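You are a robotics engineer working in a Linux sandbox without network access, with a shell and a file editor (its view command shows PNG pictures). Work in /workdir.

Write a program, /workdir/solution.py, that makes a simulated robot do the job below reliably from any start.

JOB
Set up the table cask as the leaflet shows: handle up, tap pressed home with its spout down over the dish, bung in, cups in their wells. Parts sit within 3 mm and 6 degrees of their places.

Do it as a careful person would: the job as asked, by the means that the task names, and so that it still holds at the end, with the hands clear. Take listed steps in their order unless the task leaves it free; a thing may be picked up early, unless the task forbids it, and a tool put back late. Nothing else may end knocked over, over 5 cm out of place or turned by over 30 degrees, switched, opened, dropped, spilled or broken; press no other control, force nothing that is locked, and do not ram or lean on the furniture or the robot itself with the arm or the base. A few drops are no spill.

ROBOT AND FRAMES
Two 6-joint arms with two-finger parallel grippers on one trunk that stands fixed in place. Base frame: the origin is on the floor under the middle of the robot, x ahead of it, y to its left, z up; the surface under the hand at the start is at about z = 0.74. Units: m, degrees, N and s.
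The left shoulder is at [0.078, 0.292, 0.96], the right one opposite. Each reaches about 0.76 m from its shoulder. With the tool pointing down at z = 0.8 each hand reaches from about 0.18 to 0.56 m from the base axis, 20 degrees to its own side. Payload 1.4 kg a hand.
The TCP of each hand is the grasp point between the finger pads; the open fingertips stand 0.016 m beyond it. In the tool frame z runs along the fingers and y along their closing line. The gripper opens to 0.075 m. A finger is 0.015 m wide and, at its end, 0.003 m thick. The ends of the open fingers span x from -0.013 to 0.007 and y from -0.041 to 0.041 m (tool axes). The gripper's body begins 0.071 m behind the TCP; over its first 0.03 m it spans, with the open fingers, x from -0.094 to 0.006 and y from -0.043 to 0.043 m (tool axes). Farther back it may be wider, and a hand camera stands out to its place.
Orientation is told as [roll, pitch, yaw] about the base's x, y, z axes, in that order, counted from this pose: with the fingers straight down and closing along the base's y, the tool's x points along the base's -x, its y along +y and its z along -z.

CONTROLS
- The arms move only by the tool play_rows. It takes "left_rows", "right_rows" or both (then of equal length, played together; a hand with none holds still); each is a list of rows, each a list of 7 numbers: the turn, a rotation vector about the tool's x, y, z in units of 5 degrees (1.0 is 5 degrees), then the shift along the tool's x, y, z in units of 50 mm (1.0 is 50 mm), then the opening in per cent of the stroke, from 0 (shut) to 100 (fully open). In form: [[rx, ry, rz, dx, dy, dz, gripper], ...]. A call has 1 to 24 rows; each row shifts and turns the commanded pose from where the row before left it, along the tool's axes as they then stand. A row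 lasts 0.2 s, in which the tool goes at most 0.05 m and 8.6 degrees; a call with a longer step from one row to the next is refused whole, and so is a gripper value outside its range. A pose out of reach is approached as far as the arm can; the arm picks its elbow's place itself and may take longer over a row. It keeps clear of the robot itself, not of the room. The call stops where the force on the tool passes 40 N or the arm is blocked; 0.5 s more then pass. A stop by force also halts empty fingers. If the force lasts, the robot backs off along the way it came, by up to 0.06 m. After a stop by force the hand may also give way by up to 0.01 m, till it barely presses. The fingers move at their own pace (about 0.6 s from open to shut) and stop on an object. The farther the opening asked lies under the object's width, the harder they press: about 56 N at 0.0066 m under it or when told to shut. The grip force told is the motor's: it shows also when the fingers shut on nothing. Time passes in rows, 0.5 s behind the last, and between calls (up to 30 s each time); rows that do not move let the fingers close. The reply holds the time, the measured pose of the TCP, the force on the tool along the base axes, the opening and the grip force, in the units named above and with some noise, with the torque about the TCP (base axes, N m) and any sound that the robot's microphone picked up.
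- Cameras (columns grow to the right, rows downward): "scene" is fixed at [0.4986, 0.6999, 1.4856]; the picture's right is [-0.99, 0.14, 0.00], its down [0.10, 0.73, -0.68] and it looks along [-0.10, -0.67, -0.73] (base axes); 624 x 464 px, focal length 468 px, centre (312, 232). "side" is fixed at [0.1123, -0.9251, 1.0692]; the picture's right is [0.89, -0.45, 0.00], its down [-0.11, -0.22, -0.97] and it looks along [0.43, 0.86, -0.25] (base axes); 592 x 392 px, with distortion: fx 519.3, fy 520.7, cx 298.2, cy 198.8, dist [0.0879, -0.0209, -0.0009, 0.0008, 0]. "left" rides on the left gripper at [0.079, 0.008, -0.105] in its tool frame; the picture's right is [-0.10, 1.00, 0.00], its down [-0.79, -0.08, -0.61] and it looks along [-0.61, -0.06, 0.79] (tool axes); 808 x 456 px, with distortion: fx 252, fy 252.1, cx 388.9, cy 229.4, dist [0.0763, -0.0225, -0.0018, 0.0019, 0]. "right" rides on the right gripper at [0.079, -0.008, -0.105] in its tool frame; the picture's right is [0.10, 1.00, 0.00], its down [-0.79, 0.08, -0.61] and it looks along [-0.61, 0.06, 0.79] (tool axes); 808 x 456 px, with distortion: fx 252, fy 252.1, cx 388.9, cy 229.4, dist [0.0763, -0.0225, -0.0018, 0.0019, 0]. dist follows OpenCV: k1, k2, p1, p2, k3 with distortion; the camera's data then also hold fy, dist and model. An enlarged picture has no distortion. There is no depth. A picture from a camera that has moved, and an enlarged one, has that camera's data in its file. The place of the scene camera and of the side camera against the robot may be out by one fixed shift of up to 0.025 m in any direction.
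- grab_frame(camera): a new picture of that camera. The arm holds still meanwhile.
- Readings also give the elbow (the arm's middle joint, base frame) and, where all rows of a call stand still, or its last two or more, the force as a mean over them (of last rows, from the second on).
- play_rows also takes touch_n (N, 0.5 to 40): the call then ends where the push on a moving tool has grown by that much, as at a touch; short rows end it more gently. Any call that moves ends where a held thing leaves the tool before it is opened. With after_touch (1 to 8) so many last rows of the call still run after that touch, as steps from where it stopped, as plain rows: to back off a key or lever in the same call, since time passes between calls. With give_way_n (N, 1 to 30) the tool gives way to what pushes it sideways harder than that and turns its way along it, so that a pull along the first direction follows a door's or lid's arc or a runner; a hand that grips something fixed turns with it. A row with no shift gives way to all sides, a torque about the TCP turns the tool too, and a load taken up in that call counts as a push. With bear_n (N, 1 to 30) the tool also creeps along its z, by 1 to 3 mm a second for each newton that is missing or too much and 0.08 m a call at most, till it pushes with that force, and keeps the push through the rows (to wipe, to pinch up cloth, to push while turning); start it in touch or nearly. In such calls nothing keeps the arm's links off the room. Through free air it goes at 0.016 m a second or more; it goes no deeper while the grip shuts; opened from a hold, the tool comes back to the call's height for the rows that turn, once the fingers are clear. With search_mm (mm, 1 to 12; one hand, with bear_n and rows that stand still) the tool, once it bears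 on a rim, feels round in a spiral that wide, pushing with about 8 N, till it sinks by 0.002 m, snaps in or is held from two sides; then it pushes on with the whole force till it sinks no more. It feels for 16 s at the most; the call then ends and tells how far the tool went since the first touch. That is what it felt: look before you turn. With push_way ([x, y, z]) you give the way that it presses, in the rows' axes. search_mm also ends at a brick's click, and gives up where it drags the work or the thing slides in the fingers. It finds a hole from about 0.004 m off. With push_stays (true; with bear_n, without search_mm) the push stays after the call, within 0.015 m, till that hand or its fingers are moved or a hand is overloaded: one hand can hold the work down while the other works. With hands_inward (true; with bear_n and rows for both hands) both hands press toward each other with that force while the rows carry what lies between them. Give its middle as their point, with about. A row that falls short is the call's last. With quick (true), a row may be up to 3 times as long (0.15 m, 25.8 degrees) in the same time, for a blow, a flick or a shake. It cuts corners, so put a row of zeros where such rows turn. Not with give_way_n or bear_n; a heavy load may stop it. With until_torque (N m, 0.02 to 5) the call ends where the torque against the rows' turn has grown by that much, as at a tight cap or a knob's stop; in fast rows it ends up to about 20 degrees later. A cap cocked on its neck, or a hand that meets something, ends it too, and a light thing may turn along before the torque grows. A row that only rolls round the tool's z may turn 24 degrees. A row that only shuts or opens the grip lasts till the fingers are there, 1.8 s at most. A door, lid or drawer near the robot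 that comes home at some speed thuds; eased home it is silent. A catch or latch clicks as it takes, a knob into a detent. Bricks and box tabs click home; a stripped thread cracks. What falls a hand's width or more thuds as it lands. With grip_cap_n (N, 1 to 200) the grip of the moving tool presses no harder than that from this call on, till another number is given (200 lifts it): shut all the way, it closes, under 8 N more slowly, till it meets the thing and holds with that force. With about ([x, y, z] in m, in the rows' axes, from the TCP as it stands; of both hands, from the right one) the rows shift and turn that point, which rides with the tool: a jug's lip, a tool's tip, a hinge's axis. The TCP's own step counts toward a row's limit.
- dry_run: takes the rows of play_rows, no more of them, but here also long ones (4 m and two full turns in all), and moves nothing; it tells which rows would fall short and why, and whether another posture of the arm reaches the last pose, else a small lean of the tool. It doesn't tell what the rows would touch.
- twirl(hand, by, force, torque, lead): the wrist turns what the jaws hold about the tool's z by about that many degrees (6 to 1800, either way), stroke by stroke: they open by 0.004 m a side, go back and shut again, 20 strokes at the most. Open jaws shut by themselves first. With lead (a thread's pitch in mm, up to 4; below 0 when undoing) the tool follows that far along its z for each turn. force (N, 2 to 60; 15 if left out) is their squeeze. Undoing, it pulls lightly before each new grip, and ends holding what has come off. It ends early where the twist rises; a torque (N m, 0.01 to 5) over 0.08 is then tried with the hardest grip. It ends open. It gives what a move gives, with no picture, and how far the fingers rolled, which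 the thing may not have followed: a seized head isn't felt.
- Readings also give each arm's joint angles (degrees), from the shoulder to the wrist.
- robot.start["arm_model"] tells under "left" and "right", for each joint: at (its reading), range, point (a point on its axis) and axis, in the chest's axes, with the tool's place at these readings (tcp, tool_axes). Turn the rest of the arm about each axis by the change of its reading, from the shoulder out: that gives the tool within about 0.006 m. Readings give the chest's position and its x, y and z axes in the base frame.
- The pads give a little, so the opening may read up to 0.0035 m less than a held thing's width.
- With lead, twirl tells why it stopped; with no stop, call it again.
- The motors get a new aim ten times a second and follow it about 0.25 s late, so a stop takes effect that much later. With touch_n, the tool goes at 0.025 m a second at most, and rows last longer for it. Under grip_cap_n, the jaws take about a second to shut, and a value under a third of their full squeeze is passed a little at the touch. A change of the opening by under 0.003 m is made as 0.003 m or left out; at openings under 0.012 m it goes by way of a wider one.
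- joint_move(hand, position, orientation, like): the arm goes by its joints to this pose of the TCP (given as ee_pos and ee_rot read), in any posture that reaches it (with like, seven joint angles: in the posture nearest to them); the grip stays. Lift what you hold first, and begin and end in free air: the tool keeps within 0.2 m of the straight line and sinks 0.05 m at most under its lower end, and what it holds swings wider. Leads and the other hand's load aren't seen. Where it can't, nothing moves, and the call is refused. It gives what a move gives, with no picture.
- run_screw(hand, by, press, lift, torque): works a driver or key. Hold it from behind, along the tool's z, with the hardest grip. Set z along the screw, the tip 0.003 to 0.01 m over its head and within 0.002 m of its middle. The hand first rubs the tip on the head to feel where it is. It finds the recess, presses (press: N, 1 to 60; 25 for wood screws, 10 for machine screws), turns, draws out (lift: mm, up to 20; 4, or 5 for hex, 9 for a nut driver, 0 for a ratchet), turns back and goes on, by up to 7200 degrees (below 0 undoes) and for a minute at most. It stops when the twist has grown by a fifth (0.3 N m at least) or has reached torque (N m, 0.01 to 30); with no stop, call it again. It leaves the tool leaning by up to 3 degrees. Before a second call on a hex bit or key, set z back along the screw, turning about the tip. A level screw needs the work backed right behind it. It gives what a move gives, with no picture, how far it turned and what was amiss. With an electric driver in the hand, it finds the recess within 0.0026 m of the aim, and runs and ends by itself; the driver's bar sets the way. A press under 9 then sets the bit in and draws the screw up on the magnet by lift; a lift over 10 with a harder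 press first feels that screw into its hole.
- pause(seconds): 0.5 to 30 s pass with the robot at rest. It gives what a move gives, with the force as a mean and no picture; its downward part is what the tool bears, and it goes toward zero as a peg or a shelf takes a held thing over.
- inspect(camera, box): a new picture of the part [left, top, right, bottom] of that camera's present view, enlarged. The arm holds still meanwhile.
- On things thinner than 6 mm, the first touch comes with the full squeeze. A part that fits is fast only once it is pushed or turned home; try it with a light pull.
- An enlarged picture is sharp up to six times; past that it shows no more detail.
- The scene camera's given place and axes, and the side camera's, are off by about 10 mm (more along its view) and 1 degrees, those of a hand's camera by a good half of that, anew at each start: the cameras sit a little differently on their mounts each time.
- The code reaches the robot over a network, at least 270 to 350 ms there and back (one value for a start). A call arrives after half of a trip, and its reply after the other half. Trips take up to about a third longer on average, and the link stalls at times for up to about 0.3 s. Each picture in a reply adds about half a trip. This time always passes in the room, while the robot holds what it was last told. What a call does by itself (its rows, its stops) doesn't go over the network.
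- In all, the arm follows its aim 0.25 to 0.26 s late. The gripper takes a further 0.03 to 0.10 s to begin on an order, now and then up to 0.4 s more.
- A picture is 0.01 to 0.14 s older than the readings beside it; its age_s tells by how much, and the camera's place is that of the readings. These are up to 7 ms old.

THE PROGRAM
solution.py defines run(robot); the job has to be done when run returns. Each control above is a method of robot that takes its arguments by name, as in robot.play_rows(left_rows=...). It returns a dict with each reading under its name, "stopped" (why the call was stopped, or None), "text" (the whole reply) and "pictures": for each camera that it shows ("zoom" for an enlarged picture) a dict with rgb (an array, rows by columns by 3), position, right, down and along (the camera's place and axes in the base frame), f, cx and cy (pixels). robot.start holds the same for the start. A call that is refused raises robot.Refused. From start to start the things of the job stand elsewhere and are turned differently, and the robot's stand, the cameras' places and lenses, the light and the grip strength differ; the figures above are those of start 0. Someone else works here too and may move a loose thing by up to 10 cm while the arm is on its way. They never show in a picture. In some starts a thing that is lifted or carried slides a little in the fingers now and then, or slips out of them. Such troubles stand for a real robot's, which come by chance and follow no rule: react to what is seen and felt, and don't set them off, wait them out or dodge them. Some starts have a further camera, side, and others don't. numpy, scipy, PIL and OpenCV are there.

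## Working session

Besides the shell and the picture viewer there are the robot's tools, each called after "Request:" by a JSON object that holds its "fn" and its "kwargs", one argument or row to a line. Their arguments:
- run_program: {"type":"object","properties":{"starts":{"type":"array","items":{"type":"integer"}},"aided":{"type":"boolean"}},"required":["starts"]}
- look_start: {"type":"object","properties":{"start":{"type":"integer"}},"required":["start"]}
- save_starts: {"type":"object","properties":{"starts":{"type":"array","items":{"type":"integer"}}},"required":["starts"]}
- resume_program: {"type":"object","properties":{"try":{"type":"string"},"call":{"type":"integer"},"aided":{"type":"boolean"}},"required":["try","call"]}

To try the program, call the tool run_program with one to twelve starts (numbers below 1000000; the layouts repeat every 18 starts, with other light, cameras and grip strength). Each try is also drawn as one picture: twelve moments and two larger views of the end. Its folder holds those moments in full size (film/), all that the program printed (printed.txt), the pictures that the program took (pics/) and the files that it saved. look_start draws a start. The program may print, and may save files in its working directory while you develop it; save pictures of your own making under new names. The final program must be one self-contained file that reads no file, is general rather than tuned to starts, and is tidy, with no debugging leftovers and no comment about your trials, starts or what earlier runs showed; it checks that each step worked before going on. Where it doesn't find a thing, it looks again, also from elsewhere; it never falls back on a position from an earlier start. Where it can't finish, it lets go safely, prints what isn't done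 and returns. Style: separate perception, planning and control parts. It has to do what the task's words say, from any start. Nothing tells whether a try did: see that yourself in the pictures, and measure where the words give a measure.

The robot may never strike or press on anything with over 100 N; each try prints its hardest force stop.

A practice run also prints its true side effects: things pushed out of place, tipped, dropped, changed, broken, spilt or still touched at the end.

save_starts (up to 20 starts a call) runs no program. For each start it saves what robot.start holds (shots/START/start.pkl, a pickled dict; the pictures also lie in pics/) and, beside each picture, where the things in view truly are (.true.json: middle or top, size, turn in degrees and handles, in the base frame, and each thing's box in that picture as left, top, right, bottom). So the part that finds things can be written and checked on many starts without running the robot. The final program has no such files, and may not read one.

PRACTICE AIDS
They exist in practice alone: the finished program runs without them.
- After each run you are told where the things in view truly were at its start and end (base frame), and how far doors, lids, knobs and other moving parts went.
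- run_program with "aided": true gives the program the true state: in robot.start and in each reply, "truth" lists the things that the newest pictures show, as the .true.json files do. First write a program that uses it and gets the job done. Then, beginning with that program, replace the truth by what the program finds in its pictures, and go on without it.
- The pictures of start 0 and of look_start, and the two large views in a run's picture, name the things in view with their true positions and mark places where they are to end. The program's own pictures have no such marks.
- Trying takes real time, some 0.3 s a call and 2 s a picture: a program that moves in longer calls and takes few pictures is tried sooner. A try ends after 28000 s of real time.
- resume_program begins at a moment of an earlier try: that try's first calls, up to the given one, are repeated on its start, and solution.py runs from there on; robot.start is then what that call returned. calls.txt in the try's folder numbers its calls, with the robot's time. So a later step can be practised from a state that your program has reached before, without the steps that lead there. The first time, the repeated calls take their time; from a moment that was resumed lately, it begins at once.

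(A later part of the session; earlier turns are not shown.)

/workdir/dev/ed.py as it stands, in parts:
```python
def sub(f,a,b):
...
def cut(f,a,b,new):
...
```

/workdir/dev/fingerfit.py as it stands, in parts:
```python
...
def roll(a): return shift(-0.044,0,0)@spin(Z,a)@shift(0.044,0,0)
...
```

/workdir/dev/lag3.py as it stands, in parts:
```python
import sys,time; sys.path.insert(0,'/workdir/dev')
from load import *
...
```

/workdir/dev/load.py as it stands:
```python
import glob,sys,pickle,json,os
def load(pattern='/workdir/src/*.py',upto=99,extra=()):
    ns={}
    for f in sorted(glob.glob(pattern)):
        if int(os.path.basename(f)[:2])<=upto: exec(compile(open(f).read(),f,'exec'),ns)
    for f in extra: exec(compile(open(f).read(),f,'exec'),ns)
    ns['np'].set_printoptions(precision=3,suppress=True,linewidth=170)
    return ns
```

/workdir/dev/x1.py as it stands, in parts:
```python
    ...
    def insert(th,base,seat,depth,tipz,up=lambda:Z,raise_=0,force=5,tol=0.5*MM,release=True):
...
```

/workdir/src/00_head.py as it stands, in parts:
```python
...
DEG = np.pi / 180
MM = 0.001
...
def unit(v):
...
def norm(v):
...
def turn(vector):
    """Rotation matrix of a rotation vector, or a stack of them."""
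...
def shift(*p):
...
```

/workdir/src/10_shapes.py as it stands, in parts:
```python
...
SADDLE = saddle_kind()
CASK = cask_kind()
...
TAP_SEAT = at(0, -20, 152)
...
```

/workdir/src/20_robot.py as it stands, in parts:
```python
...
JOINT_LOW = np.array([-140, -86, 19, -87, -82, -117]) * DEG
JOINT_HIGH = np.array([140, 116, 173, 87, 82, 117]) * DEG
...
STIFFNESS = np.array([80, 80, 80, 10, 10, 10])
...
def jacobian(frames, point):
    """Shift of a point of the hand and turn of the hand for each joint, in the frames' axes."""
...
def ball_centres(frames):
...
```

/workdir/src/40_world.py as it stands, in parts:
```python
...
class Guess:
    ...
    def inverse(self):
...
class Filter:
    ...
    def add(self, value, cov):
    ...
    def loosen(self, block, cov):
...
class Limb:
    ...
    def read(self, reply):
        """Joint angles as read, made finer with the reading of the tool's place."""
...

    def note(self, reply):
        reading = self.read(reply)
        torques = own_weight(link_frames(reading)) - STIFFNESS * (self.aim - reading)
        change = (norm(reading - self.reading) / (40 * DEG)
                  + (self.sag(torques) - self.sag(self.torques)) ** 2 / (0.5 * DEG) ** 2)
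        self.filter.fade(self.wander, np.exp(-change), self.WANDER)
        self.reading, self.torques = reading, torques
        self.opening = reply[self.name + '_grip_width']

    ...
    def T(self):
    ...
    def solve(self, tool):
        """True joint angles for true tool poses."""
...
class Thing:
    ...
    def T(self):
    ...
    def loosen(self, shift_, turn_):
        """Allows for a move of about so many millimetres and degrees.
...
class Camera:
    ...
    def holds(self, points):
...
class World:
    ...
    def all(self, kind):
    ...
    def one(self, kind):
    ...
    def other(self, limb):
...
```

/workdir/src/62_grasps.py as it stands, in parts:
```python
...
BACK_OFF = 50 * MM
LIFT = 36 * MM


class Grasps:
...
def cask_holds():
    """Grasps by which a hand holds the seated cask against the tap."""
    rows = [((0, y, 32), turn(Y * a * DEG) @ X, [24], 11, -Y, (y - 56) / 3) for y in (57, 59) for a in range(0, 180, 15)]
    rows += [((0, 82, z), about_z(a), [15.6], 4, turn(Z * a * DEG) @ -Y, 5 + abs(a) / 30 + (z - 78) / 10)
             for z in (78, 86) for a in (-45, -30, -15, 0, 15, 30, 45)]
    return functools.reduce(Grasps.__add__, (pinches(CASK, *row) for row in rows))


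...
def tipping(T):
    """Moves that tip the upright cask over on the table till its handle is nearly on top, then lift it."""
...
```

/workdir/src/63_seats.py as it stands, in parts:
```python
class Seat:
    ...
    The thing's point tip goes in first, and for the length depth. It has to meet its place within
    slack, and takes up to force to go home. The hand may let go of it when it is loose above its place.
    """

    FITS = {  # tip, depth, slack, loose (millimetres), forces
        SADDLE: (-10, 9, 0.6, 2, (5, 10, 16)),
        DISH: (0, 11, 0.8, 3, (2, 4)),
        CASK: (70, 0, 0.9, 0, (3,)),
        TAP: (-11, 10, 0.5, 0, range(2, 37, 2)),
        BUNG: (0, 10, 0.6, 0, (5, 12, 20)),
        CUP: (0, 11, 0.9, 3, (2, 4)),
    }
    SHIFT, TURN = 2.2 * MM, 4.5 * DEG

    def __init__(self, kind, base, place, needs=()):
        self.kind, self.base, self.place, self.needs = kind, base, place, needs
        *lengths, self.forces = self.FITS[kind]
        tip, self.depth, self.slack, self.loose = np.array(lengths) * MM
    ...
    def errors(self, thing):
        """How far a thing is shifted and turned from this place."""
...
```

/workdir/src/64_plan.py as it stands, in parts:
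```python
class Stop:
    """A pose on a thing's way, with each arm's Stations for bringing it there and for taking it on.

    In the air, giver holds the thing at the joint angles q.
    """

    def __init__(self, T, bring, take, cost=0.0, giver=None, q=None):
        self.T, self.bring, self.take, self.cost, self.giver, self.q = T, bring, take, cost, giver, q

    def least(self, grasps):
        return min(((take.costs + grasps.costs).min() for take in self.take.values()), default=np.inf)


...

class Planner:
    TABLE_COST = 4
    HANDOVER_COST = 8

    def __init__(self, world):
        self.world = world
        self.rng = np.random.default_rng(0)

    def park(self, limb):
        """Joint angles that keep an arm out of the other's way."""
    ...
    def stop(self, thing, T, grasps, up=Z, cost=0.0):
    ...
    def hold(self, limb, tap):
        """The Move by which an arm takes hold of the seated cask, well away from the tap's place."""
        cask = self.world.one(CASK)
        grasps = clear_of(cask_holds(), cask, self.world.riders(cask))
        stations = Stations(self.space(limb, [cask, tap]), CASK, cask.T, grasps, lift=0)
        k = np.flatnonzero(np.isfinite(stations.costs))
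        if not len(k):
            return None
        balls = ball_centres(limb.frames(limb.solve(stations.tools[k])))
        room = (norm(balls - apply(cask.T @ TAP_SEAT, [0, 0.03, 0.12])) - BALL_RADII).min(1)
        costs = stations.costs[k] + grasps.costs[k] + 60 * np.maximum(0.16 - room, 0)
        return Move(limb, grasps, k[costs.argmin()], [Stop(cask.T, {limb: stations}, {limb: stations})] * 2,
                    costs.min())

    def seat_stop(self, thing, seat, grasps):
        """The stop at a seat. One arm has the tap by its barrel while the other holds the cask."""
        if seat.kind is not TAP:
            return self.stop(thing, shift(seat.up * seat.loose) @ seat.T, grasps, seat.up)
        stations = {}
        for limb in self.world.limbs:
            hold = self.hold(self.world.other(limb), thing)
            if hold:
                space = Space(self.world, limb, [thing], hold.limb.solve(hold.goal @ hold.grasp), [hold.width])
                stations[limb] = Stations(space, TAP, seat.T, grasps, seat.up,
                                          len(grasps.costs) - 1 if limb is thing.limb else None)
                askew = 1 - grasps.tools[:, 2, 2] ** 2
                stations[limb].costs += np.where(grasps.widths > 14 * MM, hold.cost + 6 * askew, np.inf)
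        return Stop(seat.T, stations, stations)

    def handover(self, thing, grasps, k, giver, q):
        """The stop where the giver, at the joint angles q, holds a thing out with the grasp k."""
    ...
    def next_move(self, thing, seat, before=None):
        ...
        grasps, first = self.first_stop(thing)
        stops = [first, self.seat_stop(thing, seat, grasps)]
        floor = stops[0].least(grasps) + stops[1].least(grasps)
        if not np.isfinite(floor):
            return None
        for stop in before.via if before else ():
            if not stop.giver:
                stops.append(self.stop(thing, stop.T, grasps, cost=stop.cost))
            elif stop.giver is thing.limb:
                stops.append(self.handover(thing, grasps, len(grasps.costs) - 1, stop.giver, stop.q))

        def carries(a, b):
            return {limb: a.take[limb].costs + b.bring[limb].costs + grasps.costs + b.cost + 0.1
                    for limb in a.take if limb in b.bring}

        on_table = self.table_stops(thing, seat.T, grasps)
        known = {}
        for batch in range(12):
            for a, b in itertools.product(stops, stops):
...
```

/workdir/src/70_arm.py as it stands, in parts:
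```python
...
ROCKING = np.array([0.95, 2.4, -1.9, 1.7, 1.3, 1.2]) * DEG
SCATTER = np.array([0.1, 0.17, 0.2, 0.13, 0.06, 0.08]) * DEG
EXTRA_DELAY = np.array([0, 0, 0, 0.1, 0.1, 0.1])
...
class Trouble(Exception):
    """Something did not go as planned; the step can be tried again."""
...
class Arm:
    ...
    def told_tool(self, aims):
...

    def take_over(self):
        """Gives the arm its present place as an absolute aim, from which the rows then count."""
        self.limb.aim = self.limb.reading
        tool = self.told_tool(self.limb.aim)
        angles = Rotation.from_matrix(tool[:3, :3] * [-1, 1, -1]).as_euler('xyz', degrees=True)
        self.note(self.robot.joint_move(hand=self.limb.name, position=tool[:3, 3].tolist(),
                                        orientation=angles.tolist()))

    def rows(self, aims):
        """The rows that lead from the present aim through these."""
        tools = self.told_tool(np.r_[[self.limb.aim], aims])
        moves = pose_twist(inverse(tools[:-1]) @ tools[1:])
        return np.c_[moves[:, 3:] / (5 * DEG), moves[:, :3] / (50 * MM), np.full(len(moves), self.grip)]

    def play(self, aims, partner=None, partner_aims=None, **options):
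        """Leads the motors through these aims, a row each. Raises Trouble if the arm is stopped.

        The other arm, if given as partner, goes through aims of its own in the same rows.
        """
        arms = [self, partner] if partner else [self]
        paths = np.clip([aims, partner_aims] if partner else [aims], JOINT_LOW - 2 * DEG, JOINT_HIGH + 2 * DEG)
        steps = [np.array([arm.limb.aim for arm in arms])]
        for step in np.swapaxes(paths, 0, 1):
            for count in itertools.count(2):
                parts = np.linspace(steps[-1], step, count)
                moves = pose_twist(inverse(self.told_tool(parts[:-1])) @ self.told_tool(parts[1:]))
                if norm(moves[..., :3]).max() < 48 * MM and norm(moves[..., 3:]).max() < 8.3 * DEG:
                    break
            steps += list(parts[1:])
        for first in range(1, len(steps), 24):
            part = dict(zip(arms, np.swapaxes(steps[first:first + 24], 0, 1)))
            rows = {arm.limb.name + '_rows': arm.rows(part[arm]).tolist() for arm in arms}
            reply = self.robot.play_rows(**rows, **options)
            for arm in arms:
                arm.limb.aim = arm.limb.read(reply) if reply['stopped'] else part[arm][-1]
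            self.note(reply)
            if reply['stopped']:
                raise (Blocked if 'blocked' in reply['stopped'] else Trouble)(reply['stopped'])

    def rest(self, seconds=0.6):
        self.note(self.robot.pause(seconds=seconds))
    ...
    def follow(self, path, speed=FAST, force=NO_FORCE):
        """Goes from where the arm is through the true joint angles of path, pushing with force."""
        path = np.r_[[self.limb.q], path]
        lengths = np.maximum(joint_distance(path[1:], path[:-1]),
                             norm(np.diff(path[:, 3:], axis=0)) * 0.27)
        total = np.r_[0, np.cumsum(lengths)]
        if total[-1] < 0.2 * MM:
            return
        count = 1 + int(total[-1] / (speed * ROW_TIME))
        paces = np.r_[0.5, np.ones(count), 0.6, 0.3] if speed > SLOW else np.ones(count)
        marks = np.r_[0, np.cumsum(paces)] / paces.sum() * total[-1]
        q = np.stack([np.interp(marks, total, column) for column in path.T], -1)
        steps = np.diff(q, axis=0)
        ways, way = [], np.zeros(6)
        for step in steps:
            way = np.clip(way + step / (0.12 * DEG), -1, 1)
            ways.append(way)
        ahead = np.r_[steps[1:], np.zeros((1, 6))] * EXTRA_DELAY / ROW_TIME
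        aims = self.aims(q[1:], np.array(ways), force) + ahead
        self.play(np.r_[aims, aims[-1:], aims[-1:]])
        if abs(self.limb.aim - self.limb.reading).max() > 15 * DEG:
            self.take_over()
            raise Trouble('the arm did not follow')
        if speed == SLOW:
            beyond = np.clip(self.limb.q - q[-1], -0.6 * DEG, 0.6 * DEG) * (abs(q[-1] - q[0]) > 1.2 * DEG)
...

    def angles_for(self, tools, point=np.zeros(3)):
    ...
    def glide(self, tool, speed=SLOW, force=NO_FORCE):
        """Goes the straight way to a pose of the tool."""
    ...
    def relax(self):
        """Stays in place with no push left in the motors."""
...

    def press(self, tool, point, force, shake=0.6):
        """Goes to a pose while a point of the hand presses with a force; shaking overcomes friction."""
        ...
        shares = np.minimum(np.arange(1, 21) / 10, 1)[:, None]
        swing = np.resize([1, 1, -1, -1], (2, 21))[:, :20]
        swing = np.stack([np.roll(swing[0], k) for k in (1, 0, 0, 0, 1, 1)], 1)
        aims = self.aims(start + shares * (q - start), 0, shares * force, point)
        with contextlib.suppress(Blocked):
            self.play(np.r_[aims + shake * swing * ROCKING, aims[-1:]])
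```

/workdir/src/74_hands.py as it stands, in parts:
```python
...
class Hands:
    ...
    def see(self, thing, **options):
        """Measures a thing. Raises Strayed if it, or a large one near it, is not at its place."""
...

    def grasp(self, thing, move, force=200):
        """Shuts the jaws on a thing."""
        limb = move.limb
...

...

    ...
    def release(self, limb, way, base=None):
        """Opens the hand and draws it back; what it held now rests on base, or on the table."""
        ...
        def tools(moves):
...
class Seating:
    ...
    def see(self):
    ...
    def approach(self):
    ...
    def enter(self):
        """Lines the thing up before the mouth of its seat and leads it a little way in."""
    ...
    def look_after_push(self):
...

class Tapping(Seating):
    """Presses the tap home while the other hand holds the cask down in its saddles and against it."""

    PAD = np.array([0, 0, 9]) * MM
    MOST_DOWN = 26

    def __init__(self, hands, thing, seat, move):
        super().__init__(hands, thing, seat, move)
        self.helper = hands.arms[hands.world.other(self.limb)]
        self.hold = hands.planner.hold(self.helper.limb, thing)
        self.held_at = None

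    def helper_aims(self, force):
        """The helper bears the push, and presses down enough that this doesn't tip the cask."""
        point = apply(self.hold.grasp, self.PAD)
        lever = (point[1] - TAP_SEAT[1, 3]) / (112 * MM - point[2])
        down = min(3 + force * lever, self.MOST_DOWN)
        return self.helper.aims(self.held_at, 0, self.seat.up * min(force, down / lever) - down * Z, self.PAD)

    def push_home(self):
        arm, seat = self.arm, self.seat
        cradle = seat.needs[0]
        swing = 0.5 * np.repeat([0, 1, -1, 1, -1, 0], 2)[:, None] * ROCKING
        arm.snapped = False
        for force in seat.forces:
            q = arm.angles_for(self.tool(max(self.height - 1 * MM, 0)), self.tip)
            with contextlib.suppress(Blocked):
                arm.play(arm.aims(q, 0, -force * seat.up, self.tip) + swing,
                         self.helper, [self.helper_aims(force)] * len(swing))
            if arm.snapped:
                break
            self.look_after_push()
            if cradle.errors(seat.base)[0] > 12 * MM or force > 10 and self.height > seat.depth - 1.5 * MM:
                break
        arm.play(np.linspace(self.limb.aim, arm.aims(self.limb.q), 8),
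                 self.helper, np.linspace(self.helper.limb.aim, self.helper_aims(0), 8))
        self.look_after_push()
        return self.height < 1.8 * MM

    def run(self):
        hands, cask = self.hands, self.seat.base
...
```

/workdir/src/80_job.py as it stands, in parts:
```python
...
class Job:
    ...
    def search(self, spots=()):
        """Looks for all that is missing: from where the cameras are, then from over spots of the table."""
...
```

```bash
cd /workdir; cat > /tmp/e1.py <<'EOF'
import sys; sys.path.insert(0,'/workdir/dev')
from ed import *
# ---- arm
cut('src/70_arm.py','    def take_over(self):','    def rows(self, aims):','''    def take_over(self):
        """Gives the arm its present place as an absolute aim, from which the rows then count."""
        limb = self.limb
        aim = np.clip(self.aims(limb.q), JOINT_LOW - 2 * DEG, JOINT_HIGH + 2 * DEG)
        tool = self.told_tool(aim)
        angles = Rotation.from_matrix(tool[:3, :3] * [-1, 1, -1]).as_euler('xyz', degrees=True)
        with contextlib.suppress(self.robot.Refused):
            reply = self.robot.joint_move(hand=limb.name, position=tool[:3, 3].tolist(),
                                          orientation=angles.tolist(), like=limb.as_told(aim))
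            limb.aim = limb.read(reply) if reply['stopped'] else aim
            self.note(reply)

''')
sub('src/70_arm.py','''            if reply['stopped']:
                raise (Blocked''','''            if reply['stopped']:
                for arm in arms:
                    arm.take_over()
                raise (Blocked''')
sub('src/70_arm.py','''        if abs(self.limb.aim - self.limb.reading).max() > 15 * DEG:
            self.take_over()
            raise Trouble('the arm did not follow')
''','''        if self.exit is None and abs(self.limb.q - q[-1]).max() > 3.5 * DEG:
            self.rest(1.5)
            if abs(self.limb.q - q[-1]).max() > 3.5 * DEG:
                self.take_over()
                raise Trouble('the arm did not follow')
''')
sub('src/70_arm.py','''        swing = np.resize([1, 1, -1, -1], (2, 21))[:, :20]
        swing = np.stack([np.roll(swing[0], k) for k in (1, 0, 0, 0, 1, 1)], 1)
        aims = self.aims(start + shares * (q - start), 0, shares * force, point)
        with contextlib.suppress(Blocked):
            self.play(np.r_[aims + shake * swing * ROCKING, aims[-1:]])''','''        aims = self.aims(start + shares * (q - start), 0, shares * force, point)
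        with contextlib.suppress(Blocked):
            self.play(np.r_[aims + SHAKING, aims[-1:], [self.aims(q)] * 2])''')
sub('src/70_arm.py','def press(self, tool, point, force, shake=0.6):','def press(self, tool, point, force):')
sub('src/70_arm.py','SCATTER = ','SHAKING = 0.6 * ROCKING * (-1) ** (np.add.outer(np.arange(20), [3, 0, 0, 0, 3, 3]) // 2)\nSCATTER = ')
sub('src/40_world.py','''    def note(self, reply):
        reading''','''    def as_told(self, q):
        """Joint angles in the form that the robot tells them in."""
        a = q / DEG
        return [self.sign * a[0], a[1], 0.0, a[2], a[3], self.sign * a[4] + 90, self.sign * a[5]]

    def note(self, reply):
        reading''')
# ---- holds
sub('src/62_grasps.py','''    rows = [((0, y, 32), turn(Y * a * DEG) @ X, [24], 11, -Y, (y - 56) / 3) for y in (57, 59) for a in range(0, 180, 15)]
''','''    rows = [((0, y, 32), turn(Y * a * DEG) @ X, [24], 11, -Y, (y - 56) / 5)
            for y in (57, 59, 61) for a in range(0, 180, 15)]
''')
sub('src/62_grasps.py','LIFT = 36 * MM\n','LIFT = 36 * MM\nPAD = 9 * MM * Z\n')
sub('src/64_plan.py','''class Planner:
''','''def counter_force(T, tools):
    """The force by which tools on the cask at T bear a unit push on the tap and keep the cask from tipping."""
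    points = (inverse(T) @ tools @ shift(PAD))[..., :3, 3]
    return T[:3, 2] - np.multiply.outer((points[..., 1] - TAP_SEAT[1, 3]) / (112 * MM - points[..., 2]), Z)


def most_force(limb, q, force):
    """How many times a force the soft arm can put forth before it lags so far that it is stopped."""
    frames = limb.frames(q)
    J = jacobian(frames, (frames[..., 6, :, :] @ shift(PAD))[..., :3, 3])
    lags = np.einsum('...ij,...i->...j', J[..., :3, :], force) / STIFFNESS
    turned = norm(np.einsum('...ij,...j->...i', J[..., 3:, :], lags))
    room = np.where(lags > 0, JOINT_HIGH - q, q - JOINT_LOW) + np.sign(lags) * limb.zero.value + 2 * DEG
    return np.minimum(42 * DEG / turned, (np.minimum(room, 28 * DEG) / (abs(lags) + 1e-9)).min(-1))


class Planner:
''')
sub('src/64_plan.py','''        balls = ball_centres(limb.frames(limb.solve(stations.tools[k])))
''','''        q = limb.solve(stations.tools[k])
        balls = ball_centres(limb.frames(q))
''')
sub('src/64_plan.py','''        costs = stations.costs[k] + grasps.costs[k] + 60 * np.maximum(0.16 - room, 0)
''','''        weakness = np.maximum(23 - most_force(limb, q, counter_force(cask.T, stations.tools[k])), 0)
        costs = stations.costs[k] + grasps.costs[k] + 60 * np.maximum(0.16 - room, 0) + 0.7 * weakness
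''')
sub('src/64_plan.py','''                askew = 1 - grasps.tools[:, 2, 2] ** 2
                stations[limb].costs += np.where(grasps.widths > 14 * MM, hold.cost + 6 * askew, np.inf)
''','''                most = np.nan_to_num(most_force(limb, limb.solve(stations[limb].tools), -seat.up))
                weakness = 3 * (1 - grasps.tools[:, 2, 2] ** 2) + 0.6 * np.maximum(42 - most, 0)
                stations[limb].costs += np.where(grasps.widths > 14 * MM, hold.cost + weakness, np.inf)
''')
# ---- carry over air stops
sub('src/64_plan.py','''    In the air, giver holds the thing at the joint angles q.''','''    In the air, giver holds the thing at the joint angles q.''')
sub('src/64_plan.py','''            elif stop.giver is thing.limb:
                stops.append(self.handover(thing, grasps, len(grasps.costs) - 1, stop.giver, stop.q))
''','''            else:
                unlike = norm((stop.T @ grasps.tools - stop.giver.frames(stop.q)[6]).reshape(-1, 16))
                for k in {unlike.argmin(), len(unlike) - 1 if stop.giver is thing.limb else unlike.argmin()}:
                    stops.append(self.handover(thing, grasps, k, stop.giver, stop.q))
''')
sub('src/63_seats.py','TAP: (-11, 10, 0.5, 0, range(2, 37, 2)),','TAP: (-11, 10, 0.5, 0, (4, 8, 12, *range(16, 45, 3))),')
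sub('src/63_seats.py','BUNG: (0, 10, 0.6, 0, (5, 12, 20)),','BUNG: (0, 10, 0.6, 0, (5, 10)),')
cut('src/74_hands.py','class Tapping(Seating):',None,'''class Tapping(Seating):
    """Presses the tap home while the other hand holds the cask down in its saddles and against it."""

    RAMP = np.r_[np.arange(1, 7) / 6, np.ones(10), np.arange(5, -1, -1) / 6][:, None]
    SHAKES = np.pad(SHAKING[:10], ((6, 6), (0, 0)))

    def __init__(self, hands, thing, seat, move):
        super().__init__(hands, thing, seat, move)
        self.cask, self.cradle = seat.base, seat.needs[0]
        self.helper = hands.arms[hands.world.other(self.limb)]
        self.hold = hands.planner.hold(self.helper.limb, thing)

    def holding(self):
        """The helper's pose that has the cask at its place."""
        return self.cradle.T @ inverse(self.cask.T) @ self.helper.limb.T

    def push_home(self):
        """Pushes ever harder till the tap snaps in. Each push ebbs within its call, as a lasting one is stopped."""
        arm, helper, seat = self.arm, self.helper, self.seat
        held_at = helper.angles_for(self.holding(), PAD)
        counter = counter_force(self.cask.T, helper.limb.T)
        most = most_force(helper.limb, held_at, counter)
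        arm.snapped = False
        for force in seat.forces:
            q = arm.angles_for(self.tool(max(self.height - 1 * MM, 0)), self.tip)
            try:
                arm.play(arm.aims(q, 0, -self.RAMP * force * seat.up, self.tip) + self.SHAKES, helper,
                         helper.aims(held_at, 0, self.RAMP * min(force - 2.5, most) * counter - 3 * Z, PAD))
            except Blocked:
                most *= 0.9
            self.look_after_push()
            if arm.snapped or self.cradle.errors(self.cask)[0] > 22 * MM or force > 10 and self.height > 5 * MM:
                return arm.snapped
        return self.height < 0.6 * MM

    def draw_back(self):
        """Slides the cask back to its place if the pushes have shifted it."""
        for _ in range(3):
            if self.cradle.holds(self.cask, 0.5):
                break
            self.helper.press(self.holding(), PAD, 1.5 * unit(self.cradle.T[:3, 3] - self.cask.T[:3, 3]) - 2 * Z)
            self.cask.loosen(3, 2)
            self.hands.see(self.cask)

    def run(self):
        hands = self.hands
        if self.hold is None:
            raise Trouble('no way to hold the cask')
        hands.park(self.limb)
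        hands.grasp(self.cask, self.hold)
        self.cask.loosen(1, 1)
        hands.see(self.cask)
        self.approach()
        for _ in range(3):
            self.enter()
            if self.push_home():
                break
            self.arm.glide(self.tool(LIFT))
            self.draw_back()
        else:
            raise Trouble('the tap does not go in')
        hands.release(self.limb, self.move.leave_way, self.cask)
        self.draw_back()
        self.helper.relax()
        hands.release(self.helper.limb, self.hold.leave_way)
        hands.check_cradle()
        hands.see(self.thing)
''')
sub('src/74_hands.py','''    def grasp(self, thing, move, force=200):''','''    def check_cradle(self):
        """Measures the cask and the saddles, which may have given way."""
        for thing in [self.world.one(CASK), *self.world.all(SADDLE)]:
            thing.loosen(2, 4)
            self.see(thing)

    def grasp(self, thing, move, force=200):''')
EOF
python /tmp/e1.py; sed -n 1,119p src/00_head.py | grep -n "^def \|^    return" | head -60
```

```text
27:def unit(v):
29:    return v / np.maximum(np.linalg.norm(v, axis=-1, keepdims=True), 1e-12)
32:def norm(v):
33:    return np.linalg.norm(v, axis=-1)
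36:def turn(vector):
39:    return Rotation.from_rotvec(vector.reshape(-1, 3)).as_matrix().reshape(vector.shape + (3,))
42:def turn_vector(R):
43:    return Rotation.from_matrix(np.reshape(R, (-1, 3, 3))).as_rotvec().reshape(R.shape[:-1])
46:def pose(R=np.eye(3), p=(0, 0, 0)):
49:    return T
52:def shift(*p):
53:    return pose(p=np.asarray(p[0] if len(p) == 1 else p))
56:def spin(axis, angle):
57:    return pose(turn(np.multiply.outer(angle, axis)))
60:def inverse(T):
65:    return out
68:def apply(T, points):
71:    return np.asarray(points) @ np.swapaxes(T[..., :3, :3], -1, -2) + origin
74:def twist_pose(twist):
76:    return pose(turn(twist[3:]), twist[:3])
79:def pose_twist(T):
80:    return np.concatenate([T[..., :3, 3], turn_vector(T[..., :3, :3])], -1)
83:def adjoint(T):
86:    return np.block([[R, np.cross(T[:3, 3], R.T).T], [np.zeros((3, 3)), R]])
89:def spread(shifts, turns):
91:    return np.diag(np.r_[np.ones(3) * shifts * MM, np.ones(3) * turns * DEG] ** 2)
94:def frame(z, y, origin=(0, 0, 0)):
98:    return pose(np.stack(np.broadcast_arrays(x, np.cross(z, x), z), -1), origin)
101:def swing(a, b):
106:    return turn(unit(axis) * angle_between(a, b))
109:def far_apart(A, B, shift_, turn_):
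111:    return norm(move[:3]) > shift_ or norm(move[3:]) > turn_
114:def yaw_of(T):
115:    return np.arctan2(T[1, 0], T[0, 0])
118:def angle_between(a, b):
119:    return np.arccos(np.clip(np.sum(unit(a) * unit(b), -1), -1, 1))
```

```bash
cd /workdir; grep -v "mark 0\|line_up\|pushed" runs/020_start4/log.txt | cut -c1-175 | sed 's/np.float64//g; s/array//g' | grep -n -i "cask\|survey" | head -24; ls runs/020_start4/*s_*.jpg
```

```text
3:  11      3   identify scene cask [ 0.476 -0.364] -> ('cask', ([ 0.473, -0.352,  0.816]), 122, ([-0., -0.,  1.]))
17:  44      3 survey missing [] off:  table cask 21
44: 258    509 FILL cask [0.577 0.111 0.864]
46: 268    544     track cask main 0.77 ['right'] [-0.1 -0.1 -0.  -0.  -0.   0.1]
47: 271    551 TROUBLE the jaws missed the cask @ ['fill', 'pick', 'grasp']
48: 274    558 FILL cask [0.577 0.111 0.864]
50: 281    579     track cask main 0.73 ['right'] [ 0. -0. -0. -0. -0. -0.]
51: 286    596 TROUBLE the jaws missed the cask @ ['fill', 'pick', 'grasp']
52: 289    602 FILL cask [0.577 0.111 0.864]
54: 296    620     track cask main 0.73 ['right'] [-0.  0.  0. -0.  0.  0.]
55: 301    637 TROUBLE the jaws missed the cask @ ['fill', 'pick', 'grasp']
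56: 304    645 FILL cask [0.577 0.111 0.864]
58: 311    661     track cask main 0.74 ['right'] [ 0.  0. -0.  0.  0.  0.]
59: 315    674 TROUBLE the jaws missed the cask @ ['fill', 'pick', 'grasp']
60: 318    682 FILL cask [0.577 0.111 0.864]
62: 325    698     track cask main 0.77 ['right'] [ 0.1  0.5 -0.  -0.1 -0.   5.2]
63: 328    706 TROUBLE the jaws missed the cask @ ['fill', 'pick', 'grasp']
64: 331    713 FILL cask [0.577 0.111 0.864]
66: 338    729     track cask main 0.75 ['right'] [ 0.   0.   0.   0.  -0.   0.1]
67: 343    746 TROUBLE the jaws missed the cask @ ['fill', 'pick', 'grasp']
68: 346    754 FILL cask [0.577 0.111 0.864]
71: 347    765 FILL cask [0.577 0.111 0.864]
73: 354    784     track cask main 0.74 ['right'] [ 0. -0.  0. -0. -0.  0.]
74: 358    797 TROUBLE the jaws missed the cask @ ['fill', 'pick', 'grasp']
runs/020_start4/v0045s_scene.jpg
runs/020_start4/v0046s_side.jpg
runs/020_start4/v0047s_left.jpg
runs/020_start4/v0048s_right.jpg
```

```bash
cd /workdir; python mont.py /tmp/m.png 2 1 runs/020_start4/v0045s_scene.jpg runs/020_start4/v0046s_side.jpg runs/020_start4/v0047s_left.jpg runs/020_start4/v0048s_right.jpg; sed -n 60,127p src/10_shapes.py; cat dev/find2.py; sed -n 1,60p dev/fake.py
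```

```text
        return half + [(-x, z) for x, z in half[::-1]]

    horn = [(44, 29.8), (54, 73.7), (44, 73.7), (14, 43.8)]
    foot = [(50, 0), (50, 11.7), (44, 29.8)]
    mesh = plate(both_sides([(35, -10), (35, 0)] + foot + horn[1:]), -5.8, 5.8, hub=(0, 5))
    pieces = [both_sides(foot + horn[-1:]), horn, both_sides(horn)[4:], both_sides([(35, -10), (35, 0)])]
    return Kind('saddle', mesh, [plate(piece, -6, 6) for piece in pieces],
                [lying(mesh, Y), lying(mesh, Z)], [lying(mesh, Z)], copies=2, mass=0.04)


def cask_kind():
    """The origin is in the middle of the blind head; z points to the tap, y to the handle."""
    low = [(43.9, 0), (44.7, 1.75), (46.9, 14), (49.9, 32), (51.7, 50), (52.4, 58)]
    staves = low + [(51.85, 70)] + [(r, 140 - z) for r, z in low[::-1]]
    body = lathe([(0, 2), (38, 2), (38, 0)] + staves + [(38, 140), (38, 138), (0, 138)], 20,
                 (2, 4, 5, 7, 8, 10, 11, 13, 14, 16), round_=False)
    tap_boss = rod((0, -20, 137), (0, -20, 152), 12, 24, (2,)) + mark(circle(0, -20, 5.8, 20), 152)
    bung_boss = rod((0, 0, 40), (0, 0, 63), 12, 24, (2,)) + mark(circle(0, 0, 6.4, 20), 63)
    handle = [rod((0, 82, 70), (0, 82, 114), 7.8)]
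    handle += [rod((0, 40, z), (0, 77, z), 2.75, 12, ()) for z in (62, 122)]
    handle += [rod((0, 77, z), (0, 82, end), 2.75, 8, ()).blank() for z, end in ((62, 70), (122, 114))]
    pieces = [body, tap_boss, bung_boss.moved(shift(0, 0, 32 * MM) @ spin(X, -90 * DEG))] + handle
    mesh = sum(pieces[1:], body)
    rests = [np.eye(4)] + [shift(0, 0, 52 * MM) @ pose(swing(up, Z)) for up in (Y, X - Y / 3, -X - Y / 3)]
    return Kind('cask', mesh, pieces, rests, rests[:1], mass=0.3)


def tap_kind():
    """The origin is at the shoulder; z points to the front, y to the key."""
    key = plate([(11.8, 27), (11.8, 29), (10.6, 30.1), (-10.6, 30.1), (-11.8, 29), (-11.8, 27),
                 (-10.6, 25.8), (10.6, 25.8)], 14.3, 22.7)
    key.crease[:] = False
    barrel = lathe([(0, -11), (3.95, -11), (5.46, -9.5), (5.46, 0), (8.95, 0), (8.95, 38), (7, 40), (0, 40)],
                   24, (1, 3, 4, 6))
    rest = [rod((0, 0, 28), (0, -24, 28), 4, 16), rod((0, 0, 28), (0, 15.3, 28), 3.5, 16), key]
    mesh = sum(rest, barrel)
    pieces = [rod((0, 0, -11), (0, 0, 0), 5.5, 12), rod((0, 0, 0), (0, 0, 40), 9, 12)] + rest
    sides = [shift(0, 0, 9 * MM) @ pose(swing((x, 0.2, 0), Z)) for x in (0.98, -0.98)]
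    return Kind('tap', mesh, pieces, sides + [lying(mesh, -Z)], sides, mass=0.06)


def turned_kind(name, profile, creases, side, mass, pieces=None):
    mesh = lathe(profile, 32, creases)
    rests = [lying(mesh, up) for up in (Z, -Z, side)]
    return Kind(name, mesh, pieces or [lathe(profile, 16)], rests, rests[:1], 24, mass)


def leaflet_kind():
    """The origin is in the middle of the sheet's foot; the sheet leans back towards x."""
    sheet = box((0, -210, 0), (2, 210, 303)).moved(shift(0, 0, 2 * MM) @ spin(Y, 29.3 * DEG))
    return Kind('leaflet', sheet + box((0, -210, 0), (191, 210, 2)))


PLINTH = plinth_kind()
RACK = Kind('saddle rack', box((-60, -55, 0), (60, 55, RACK_TOP)), copies=2)
BLOCK = block_kind()
LEAFLET = leaflet_kind()
SADDLE = saddle_kind()
CASK = cask_kind()
TAP = tap_kind()
DISH = turned_kind('dish', [(0, 0), (24, 0), (24, 22), (20.8, 22), (20.8, 3), (0, 3)], (1, 2, 3), X, 0.03)
CUP = turned_kind('cup', [(0, 0), (17.1, 0), (18.15, 17), (20.2, 33), (22, 46), (18.9, 46), (15, 4), (0, 4)],
                  (1, 4, 5), (1, 0, 0.1), 0.03)
BUNG = turned_kind('bung', [(0, 0), (4.85, 0), (6.25, 1.4), (6.25, 11), (11, 11), (11, 27), (9, 29), (0, 29)],
                   (1, 3, 4, 5, 6), X, 0.01, [rod((0, 0, 0), (0, 0, 11), 6.25), rod((0, 0, 11), (0, 0, 29), 11)])


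FLAT_TOPS = {PLINTH: PLINTH_TOP * MM, RACK: RACK_TOP * MM, BLOCK: BLOCK_TOP * MM}
import sys,time; sys.path.insert(0,'/workdir/dev')
from load import *
from fake import Fake
globals().update(load(extra=['/workdir/dev/aid.py']))
SK={}
for n in map(int,sys.argv[1:]):
    st,tr=load_start(n); w=World(st); R=Fake(st); E=Eyes(R,w); F=Finder(w,E); F.sketches=SK; t=time.time()
    [E.find_mount(l) for l in w.limbs]; F.scan(w.cameras)
    d0=[np.array(x['centre'][:2])-w.one(PLINTH).middle[:2] for x in tr if x['name']=='cask plinth'][0]
    out=f'{n}: missing {[x.kind.name for x in w.things if not x.known]} hints {np.round(F.hints,2).tolist()} shift {(d0/MM).round()}'
    for th in w.known():
        c=[x for x in tr if NAMES.get(x['name']) is th.kind]
        if c:
            x=min(c,key=lambda x:norm(th.middle[:2]+d0-x['centre'][:2])); e=norm(th.middle[:2]+d0-x['centre'][:2])
            if e>7*MM: out+=f' | {th.kind.name} off {e/MM:.0f}'
            if th.kind is not TAP and abs(np.arccos(np.clip(th.T[2,2],-1,1))/DEG-x['tilt'])>20: out+=f' | {th.kind.name} tilt'
            if th.kind in (CASK,PLINTH) and abs((yaw_of(th.T)/DEG-x['yaw']+180)%360-180)>3: out+=f" | {th.kind.name} yaw {yaw_of(th.T)/DEG-x['yaw']:.0f}"
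    pickle.dump((shift(*d0,0)@w.one(TAP).T) if w.one(TAP).known else None,open(f'/workdir/shots/{n}/tap.pkl','wb'))
    print(out,R.n,'pics',f'{time.time()-t:.0f}s',flush=True)
import cv2, numpy as np
class Fake:
    """inspect from the start's pictures"""
    class Refused(Exception): pass
    def __init__(s,st): s.start=st; s.n=0
    def inspect(s,camera,box):
        s.n+=1; d=s.start['pictures'][camera]; h,w=d['rgb'].shape[:2]
        K=np.array([[d['f'],0,d['cx']-.5],[0,d.get('fy',d['f']),d['cy']-.5],[0,0,1]]); dist=np.array(d.get('dist',[0]*5),float)
        c=cv2.undistortPoints(np.array([[box[:2]],[box[2:]],[[box[0],box[3]]],[[box[2],box[1]]]],float)-.5,K,dist).reshape(-1,2); lo,hi=c.min(0),c.max(0)
        z=min(w/(box[2]-box[0]),2.5); f=d['f']*z; size=((hi-lo)*f).astype(int)
        K2=np.array([[f,0,-lo[0]*f-.5],[0,f,-lo[1]*f-.5],[0,0,1]])
        m=cv2.initUndistortRectifyMap(K,dist,None,K2,tuple(size),cv2.CV_32FC1)
        o=dict(d,rgb=cv2.remap(np.ascontiguousarray(d['rgb']),*m,cv2.INTER_CUBIC,borderMode=cv2.BORDER_REPLICATE),f=f,cx=K2[0,2]+.5,cy=K2[1,2]+.5); o.pop('dist',None)
        return dict(pictures=dict(zoom=o))
```

View /tmp/m.png

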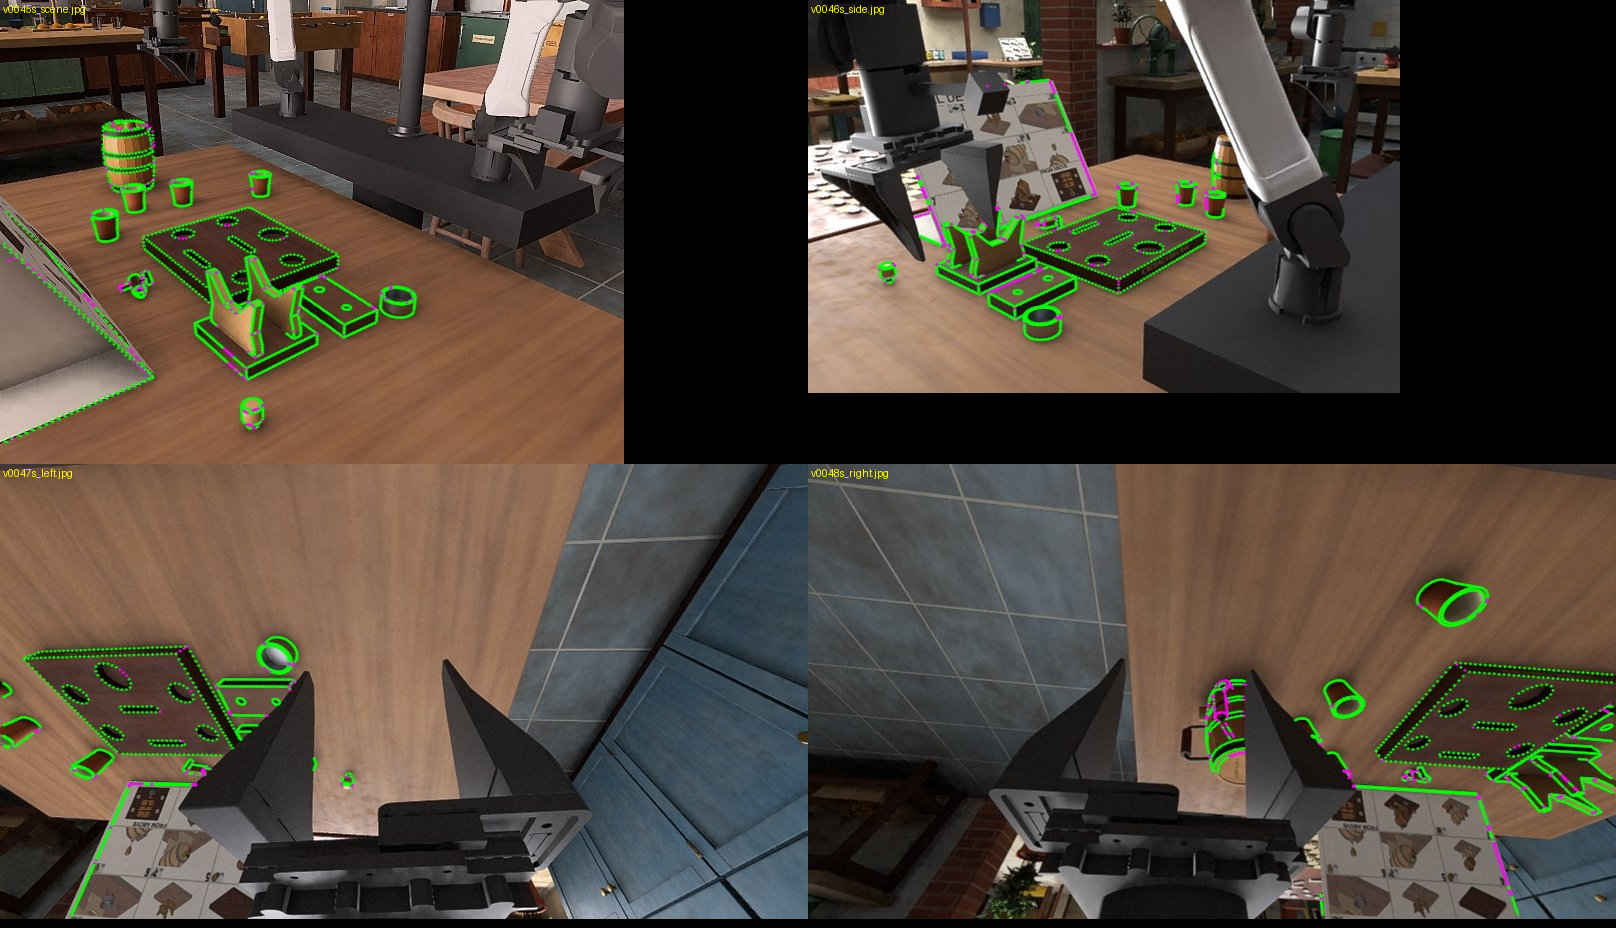

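```bash
cd /workdir; ls runs/020_start5/ | tr '\n' ' ' | cut -c1-1500; echo; grep -v "mark 0\|line_up\|pushed" runs/020_start5/log.txt | cut -c1-175 | sed 's/np.float64//g; s/array//g' | awk '/FILL tap/{f=1} f' | head -50
```

```text
calls.txt film film.png log.txt pics printed.txt solution.py v0079s_scene.jpg v0080s_side.jpg v0081s_left.jpg v0082s_right.jpg v1986_right.jpg v1986_side.jpg v1988_right.jpg v1988_side.jpg v2370_right.jpg v2372_right.jpg v2372_side.jpg v2424_right.jpg w0082.pkl w0082s.pkl w0164t.pkl w0170.pkl w0201.pkl w0258.pkl w0322.pkl w0340t.pkl w0344.pkl w0403.pkl w0417t.pkl w0420.pkl w0434t.pkl w0447.pkl w0540t.pkl w0681.pkl w0821.pkl w0821t.pkl w0963.pkl w0963t.pkl w1099.pkl w1099t.pkl w1235.pkl w1235t.pkl w1375.pkl w1375t.pkl w1509.pkl w1509t.pkl w1649.pkl w1649t.pkl w1788.pkl w1788t.pkl w1922.pkl w1922t.pkl w1964t.pkl w1967.pkl w1979t.pkl w1982.pkl w1988t.pkl w2146.pkl w2198.pkl w2219t.pkl w2222.pkl w2248.pkl w2263t.pkl w2266.pkl w2316.pkl w2362.pkl w2372t.pkl w2417.pkl w2430t.pkl w2433.pkl 

 403    992 FILL tap [ 0.478 -0.148  0.844]
 403    992   plan ('right', 'A', (30.7), 18, ([8., 1., 8.]), ([-0.9, -0.2,  0.5])) 17s
 417   1048 TROUBLE the jaws missed the tap @ ['fill', 'pick', 'grasp']
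 420   1054 FILL tap [ 0.478 -0.148  0.844]
 420   1054   plan ('right', 'A', (29.5), 18, ([ 9.,  2., 14.]), ([-0.9, -0.2, -0.3])) 27s
 434   1113 STOPPED stopped in row 6 (right hand): the held thing left the tool; the commanded pose is now the measured one
 434   1113 TROUBLE stopped in row 6 (right hand): the held thing left the tool; the commanded pose is now the measured one @ ['glide', 'follow', 'play']
 440   1115   identify scene tap [0.539 0.107] -> None
 441   1115   identify scene tap [0.627 0.132] -> None
 442   1115   identify scene tap [ 0.251 -0.137] -> None
 443   1115   identify scene tap [0.638 0.075] -> None
 444   1115   identify scene tap [0.558 0.096] -> None
 445   1115   identify side tap [0.187 0.488] -> None
 447   1115   identify side tap [0.335 0.143] -> ('tap', ([0.344, 0.154, 0.749]), 57, ([ 1. ,  0.2, -0. ]))
 447   1115 FILL tap [ 0.479 -0.148  0.844]
 447   1115   plan ('left', 'TA', (34.8), 4, ([17., 26., 28.]), ([-0.8, -0.6,  0. ])) 18s
 463   1181   picked 3.8 [ 1.  -0.2 -0.1 -0.3 -0.4 -0.2]
 463   1181   plan ('left', 'TA', (35.4), 6, ([16., 26., 28.]), ([-0.8, -0.6, -0. ])) 16s
 475   1219   put down tap table [-0.1 -0.4  0.8  0.3  0.2  0.5]
 475   1219   plan ('right', 'A', (26.5), 18, ([9., 2., 6.]), ([-0.9, -0.2,  0.3])) 20s
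 493   1290   picked 16.7 [ 0.9 -0.  -0.   0.6  0.4  0.4]
 493   1290   plan ('right', 'A', (19.8), 19, ([8., 2., 5.]), ([-0.9, -0.2,  0.3])) 1s
 497   1298   put down tap air [-2.7  1.  -2.1  0.4 -0.5 -0.6]
 497   1298   plan ('left', '', (11.5), 18, ([ 0.,  0., 43.]), ([-0. , -0.2, -1. ])) 1s
 519   1352   picked 16.5 [ 0.   0.1 -0.4  0.4 -0.5 -0.3]
 519   1352   plan ('left', '', (8.2), 19, ([-0.,  1., 43.]), ([ 0. , -0.1, -1. ])) 1s
 529   1379     track cask main 0.95 ['right'] [ 0.3  4.1 -0.3  0.5 -0.  -0.1]
 537   1396     track cask main 0.94 ['scene', 'side', 'right'] [-0.3 -4.1  0.3 -0.5  0.1  0.2]
 540   1412 STOPPED stopped in row 24 (left hand): the held thing left the tool; the commanded pose is now the measured one
 540   1412 SOUND heard: thud
 540   1412 TROUBLE stopped in row 24 (left hand): the held thing left the tool; the commanded pose is now the measured one @ ['travel', 'follow', 'play']
 549   1419   identify scene tap [ 0.613 -0.056] -> None
 550   1419   identify scene tap [ 0.641 -0.077] -> None
 551   1419   identify side tap [0.185 0.497] -> None
 552   1419   identify side tap [0.464 0.465] -> None
 553   1419   identify side tap [0.461 0.444] -> None
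 554   1419   identify left tap [ 0.72  -0.391] -> None
 555   1419   identify left tap [ 0.715 -0.482] -> None
 556   1419   identify left tap [ 0.769 -0.401] -> None
 557   1419   identify right tap [0.659 0.44 ] -> None
 558   1419   identify right tap [0.63  0.438] -> None
 559   1419   identify right tap [0.687 0.439] -> None
 561   1442     lag right [-0.3  1.1 -1.1  4.1 -0.3 -0.8] [  1.  14.  83.  73. -24. -12.]
 563   1442   identify right tap [0.732 0.49 ] -> None
 564   1442   identify right tap [0.739 0.542] -> None
 565   1442   identify right tap [0.711 0.488] -> None
 567   1454     lag right [ 2.2  0.8 -4.5  4.4  4.7  1.8] [-77. -17. 106.  78.  -4.  -3.]
 572   1464   identify left tap [0.655 0.631] -> None
 573   1464   identify left tap [ 0.608 -0.033] -> None
 574   1464   identify left tap [ 0.486 -0.244] -> None
```

```bash
cd /workdir; ls runs/020_start5/pics | grep png | wc -l; ls runs/020_start5/pics | grep png | sed -n '1,3p;$p'; sed -n '545,552p;572,574p' runs/020_start5/calls.txt | cut -c1-150; ls runs/020_start5/film
```

```text
1409
000_left.png
000_right.png
000_scene.png
994_zoom.png
545 1419.5 s inspect
546 1420.0 s inspect
547 1420.5 s inspect
548 1421.0 s inspect
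549 1422.4 s inspect
550 1423.5 s inspect
551 1425.5 s inspect
552 1426.5 s inspect
572 1465.8 s inspect
573 1466.9 s inspect
574 1468.0 s inspect
00_0s.png
01_91s.png
02_229s.png
03_596s.png
04_913s.png
05_1414s.png
06_1934s.png
07_2796s.png
08_3262s.png
09_4019s.png
10_4689s.png
11_5695s.png
```

```bash
cd /workdir; python - <<'EOF'
import glob,json,re
f=sorted(glob.glob('runs/020_start5/pics/*_zoom.json'),key=lambda s:int(re.search(r'/(\d+)_zoom',s).group(1)))
print(len(f)); print(open(f[5]).read()[:600])
calls=[l.split() for l in open('runs/020_start5/calls.txt') if 'inspect' in l]
print(len(calls)); idx={int(c[0]):i for i,c in enumerate(calls)}
print([f[idx[c]] for c in (549,550,573)])
import subprocess; subprocess.run(['python','mont.py','/tmp/m.png','3','0.8']+[f[idx[c]].replace('.json','.png') for c in (549,550,573)])
EOF
```

```text
1405
{"position": [0.1738, -0.4832, 1.1213], "right": [-0.0869, 0.9962, -0.0087], "down": [0.7918, 0.0743, 0.6063], "along": [0.6047, 0.0458, -0.7951], "f": 246.4, "cx": 382.9, "cy": 224.7, "age_s": 0.025}
1405
['runs/020_start5/pics/609_zoom.json', 'runs/020_start5/pics/610_zoom.json', 'runs/020_start5/pics/633_zoom.json']
```

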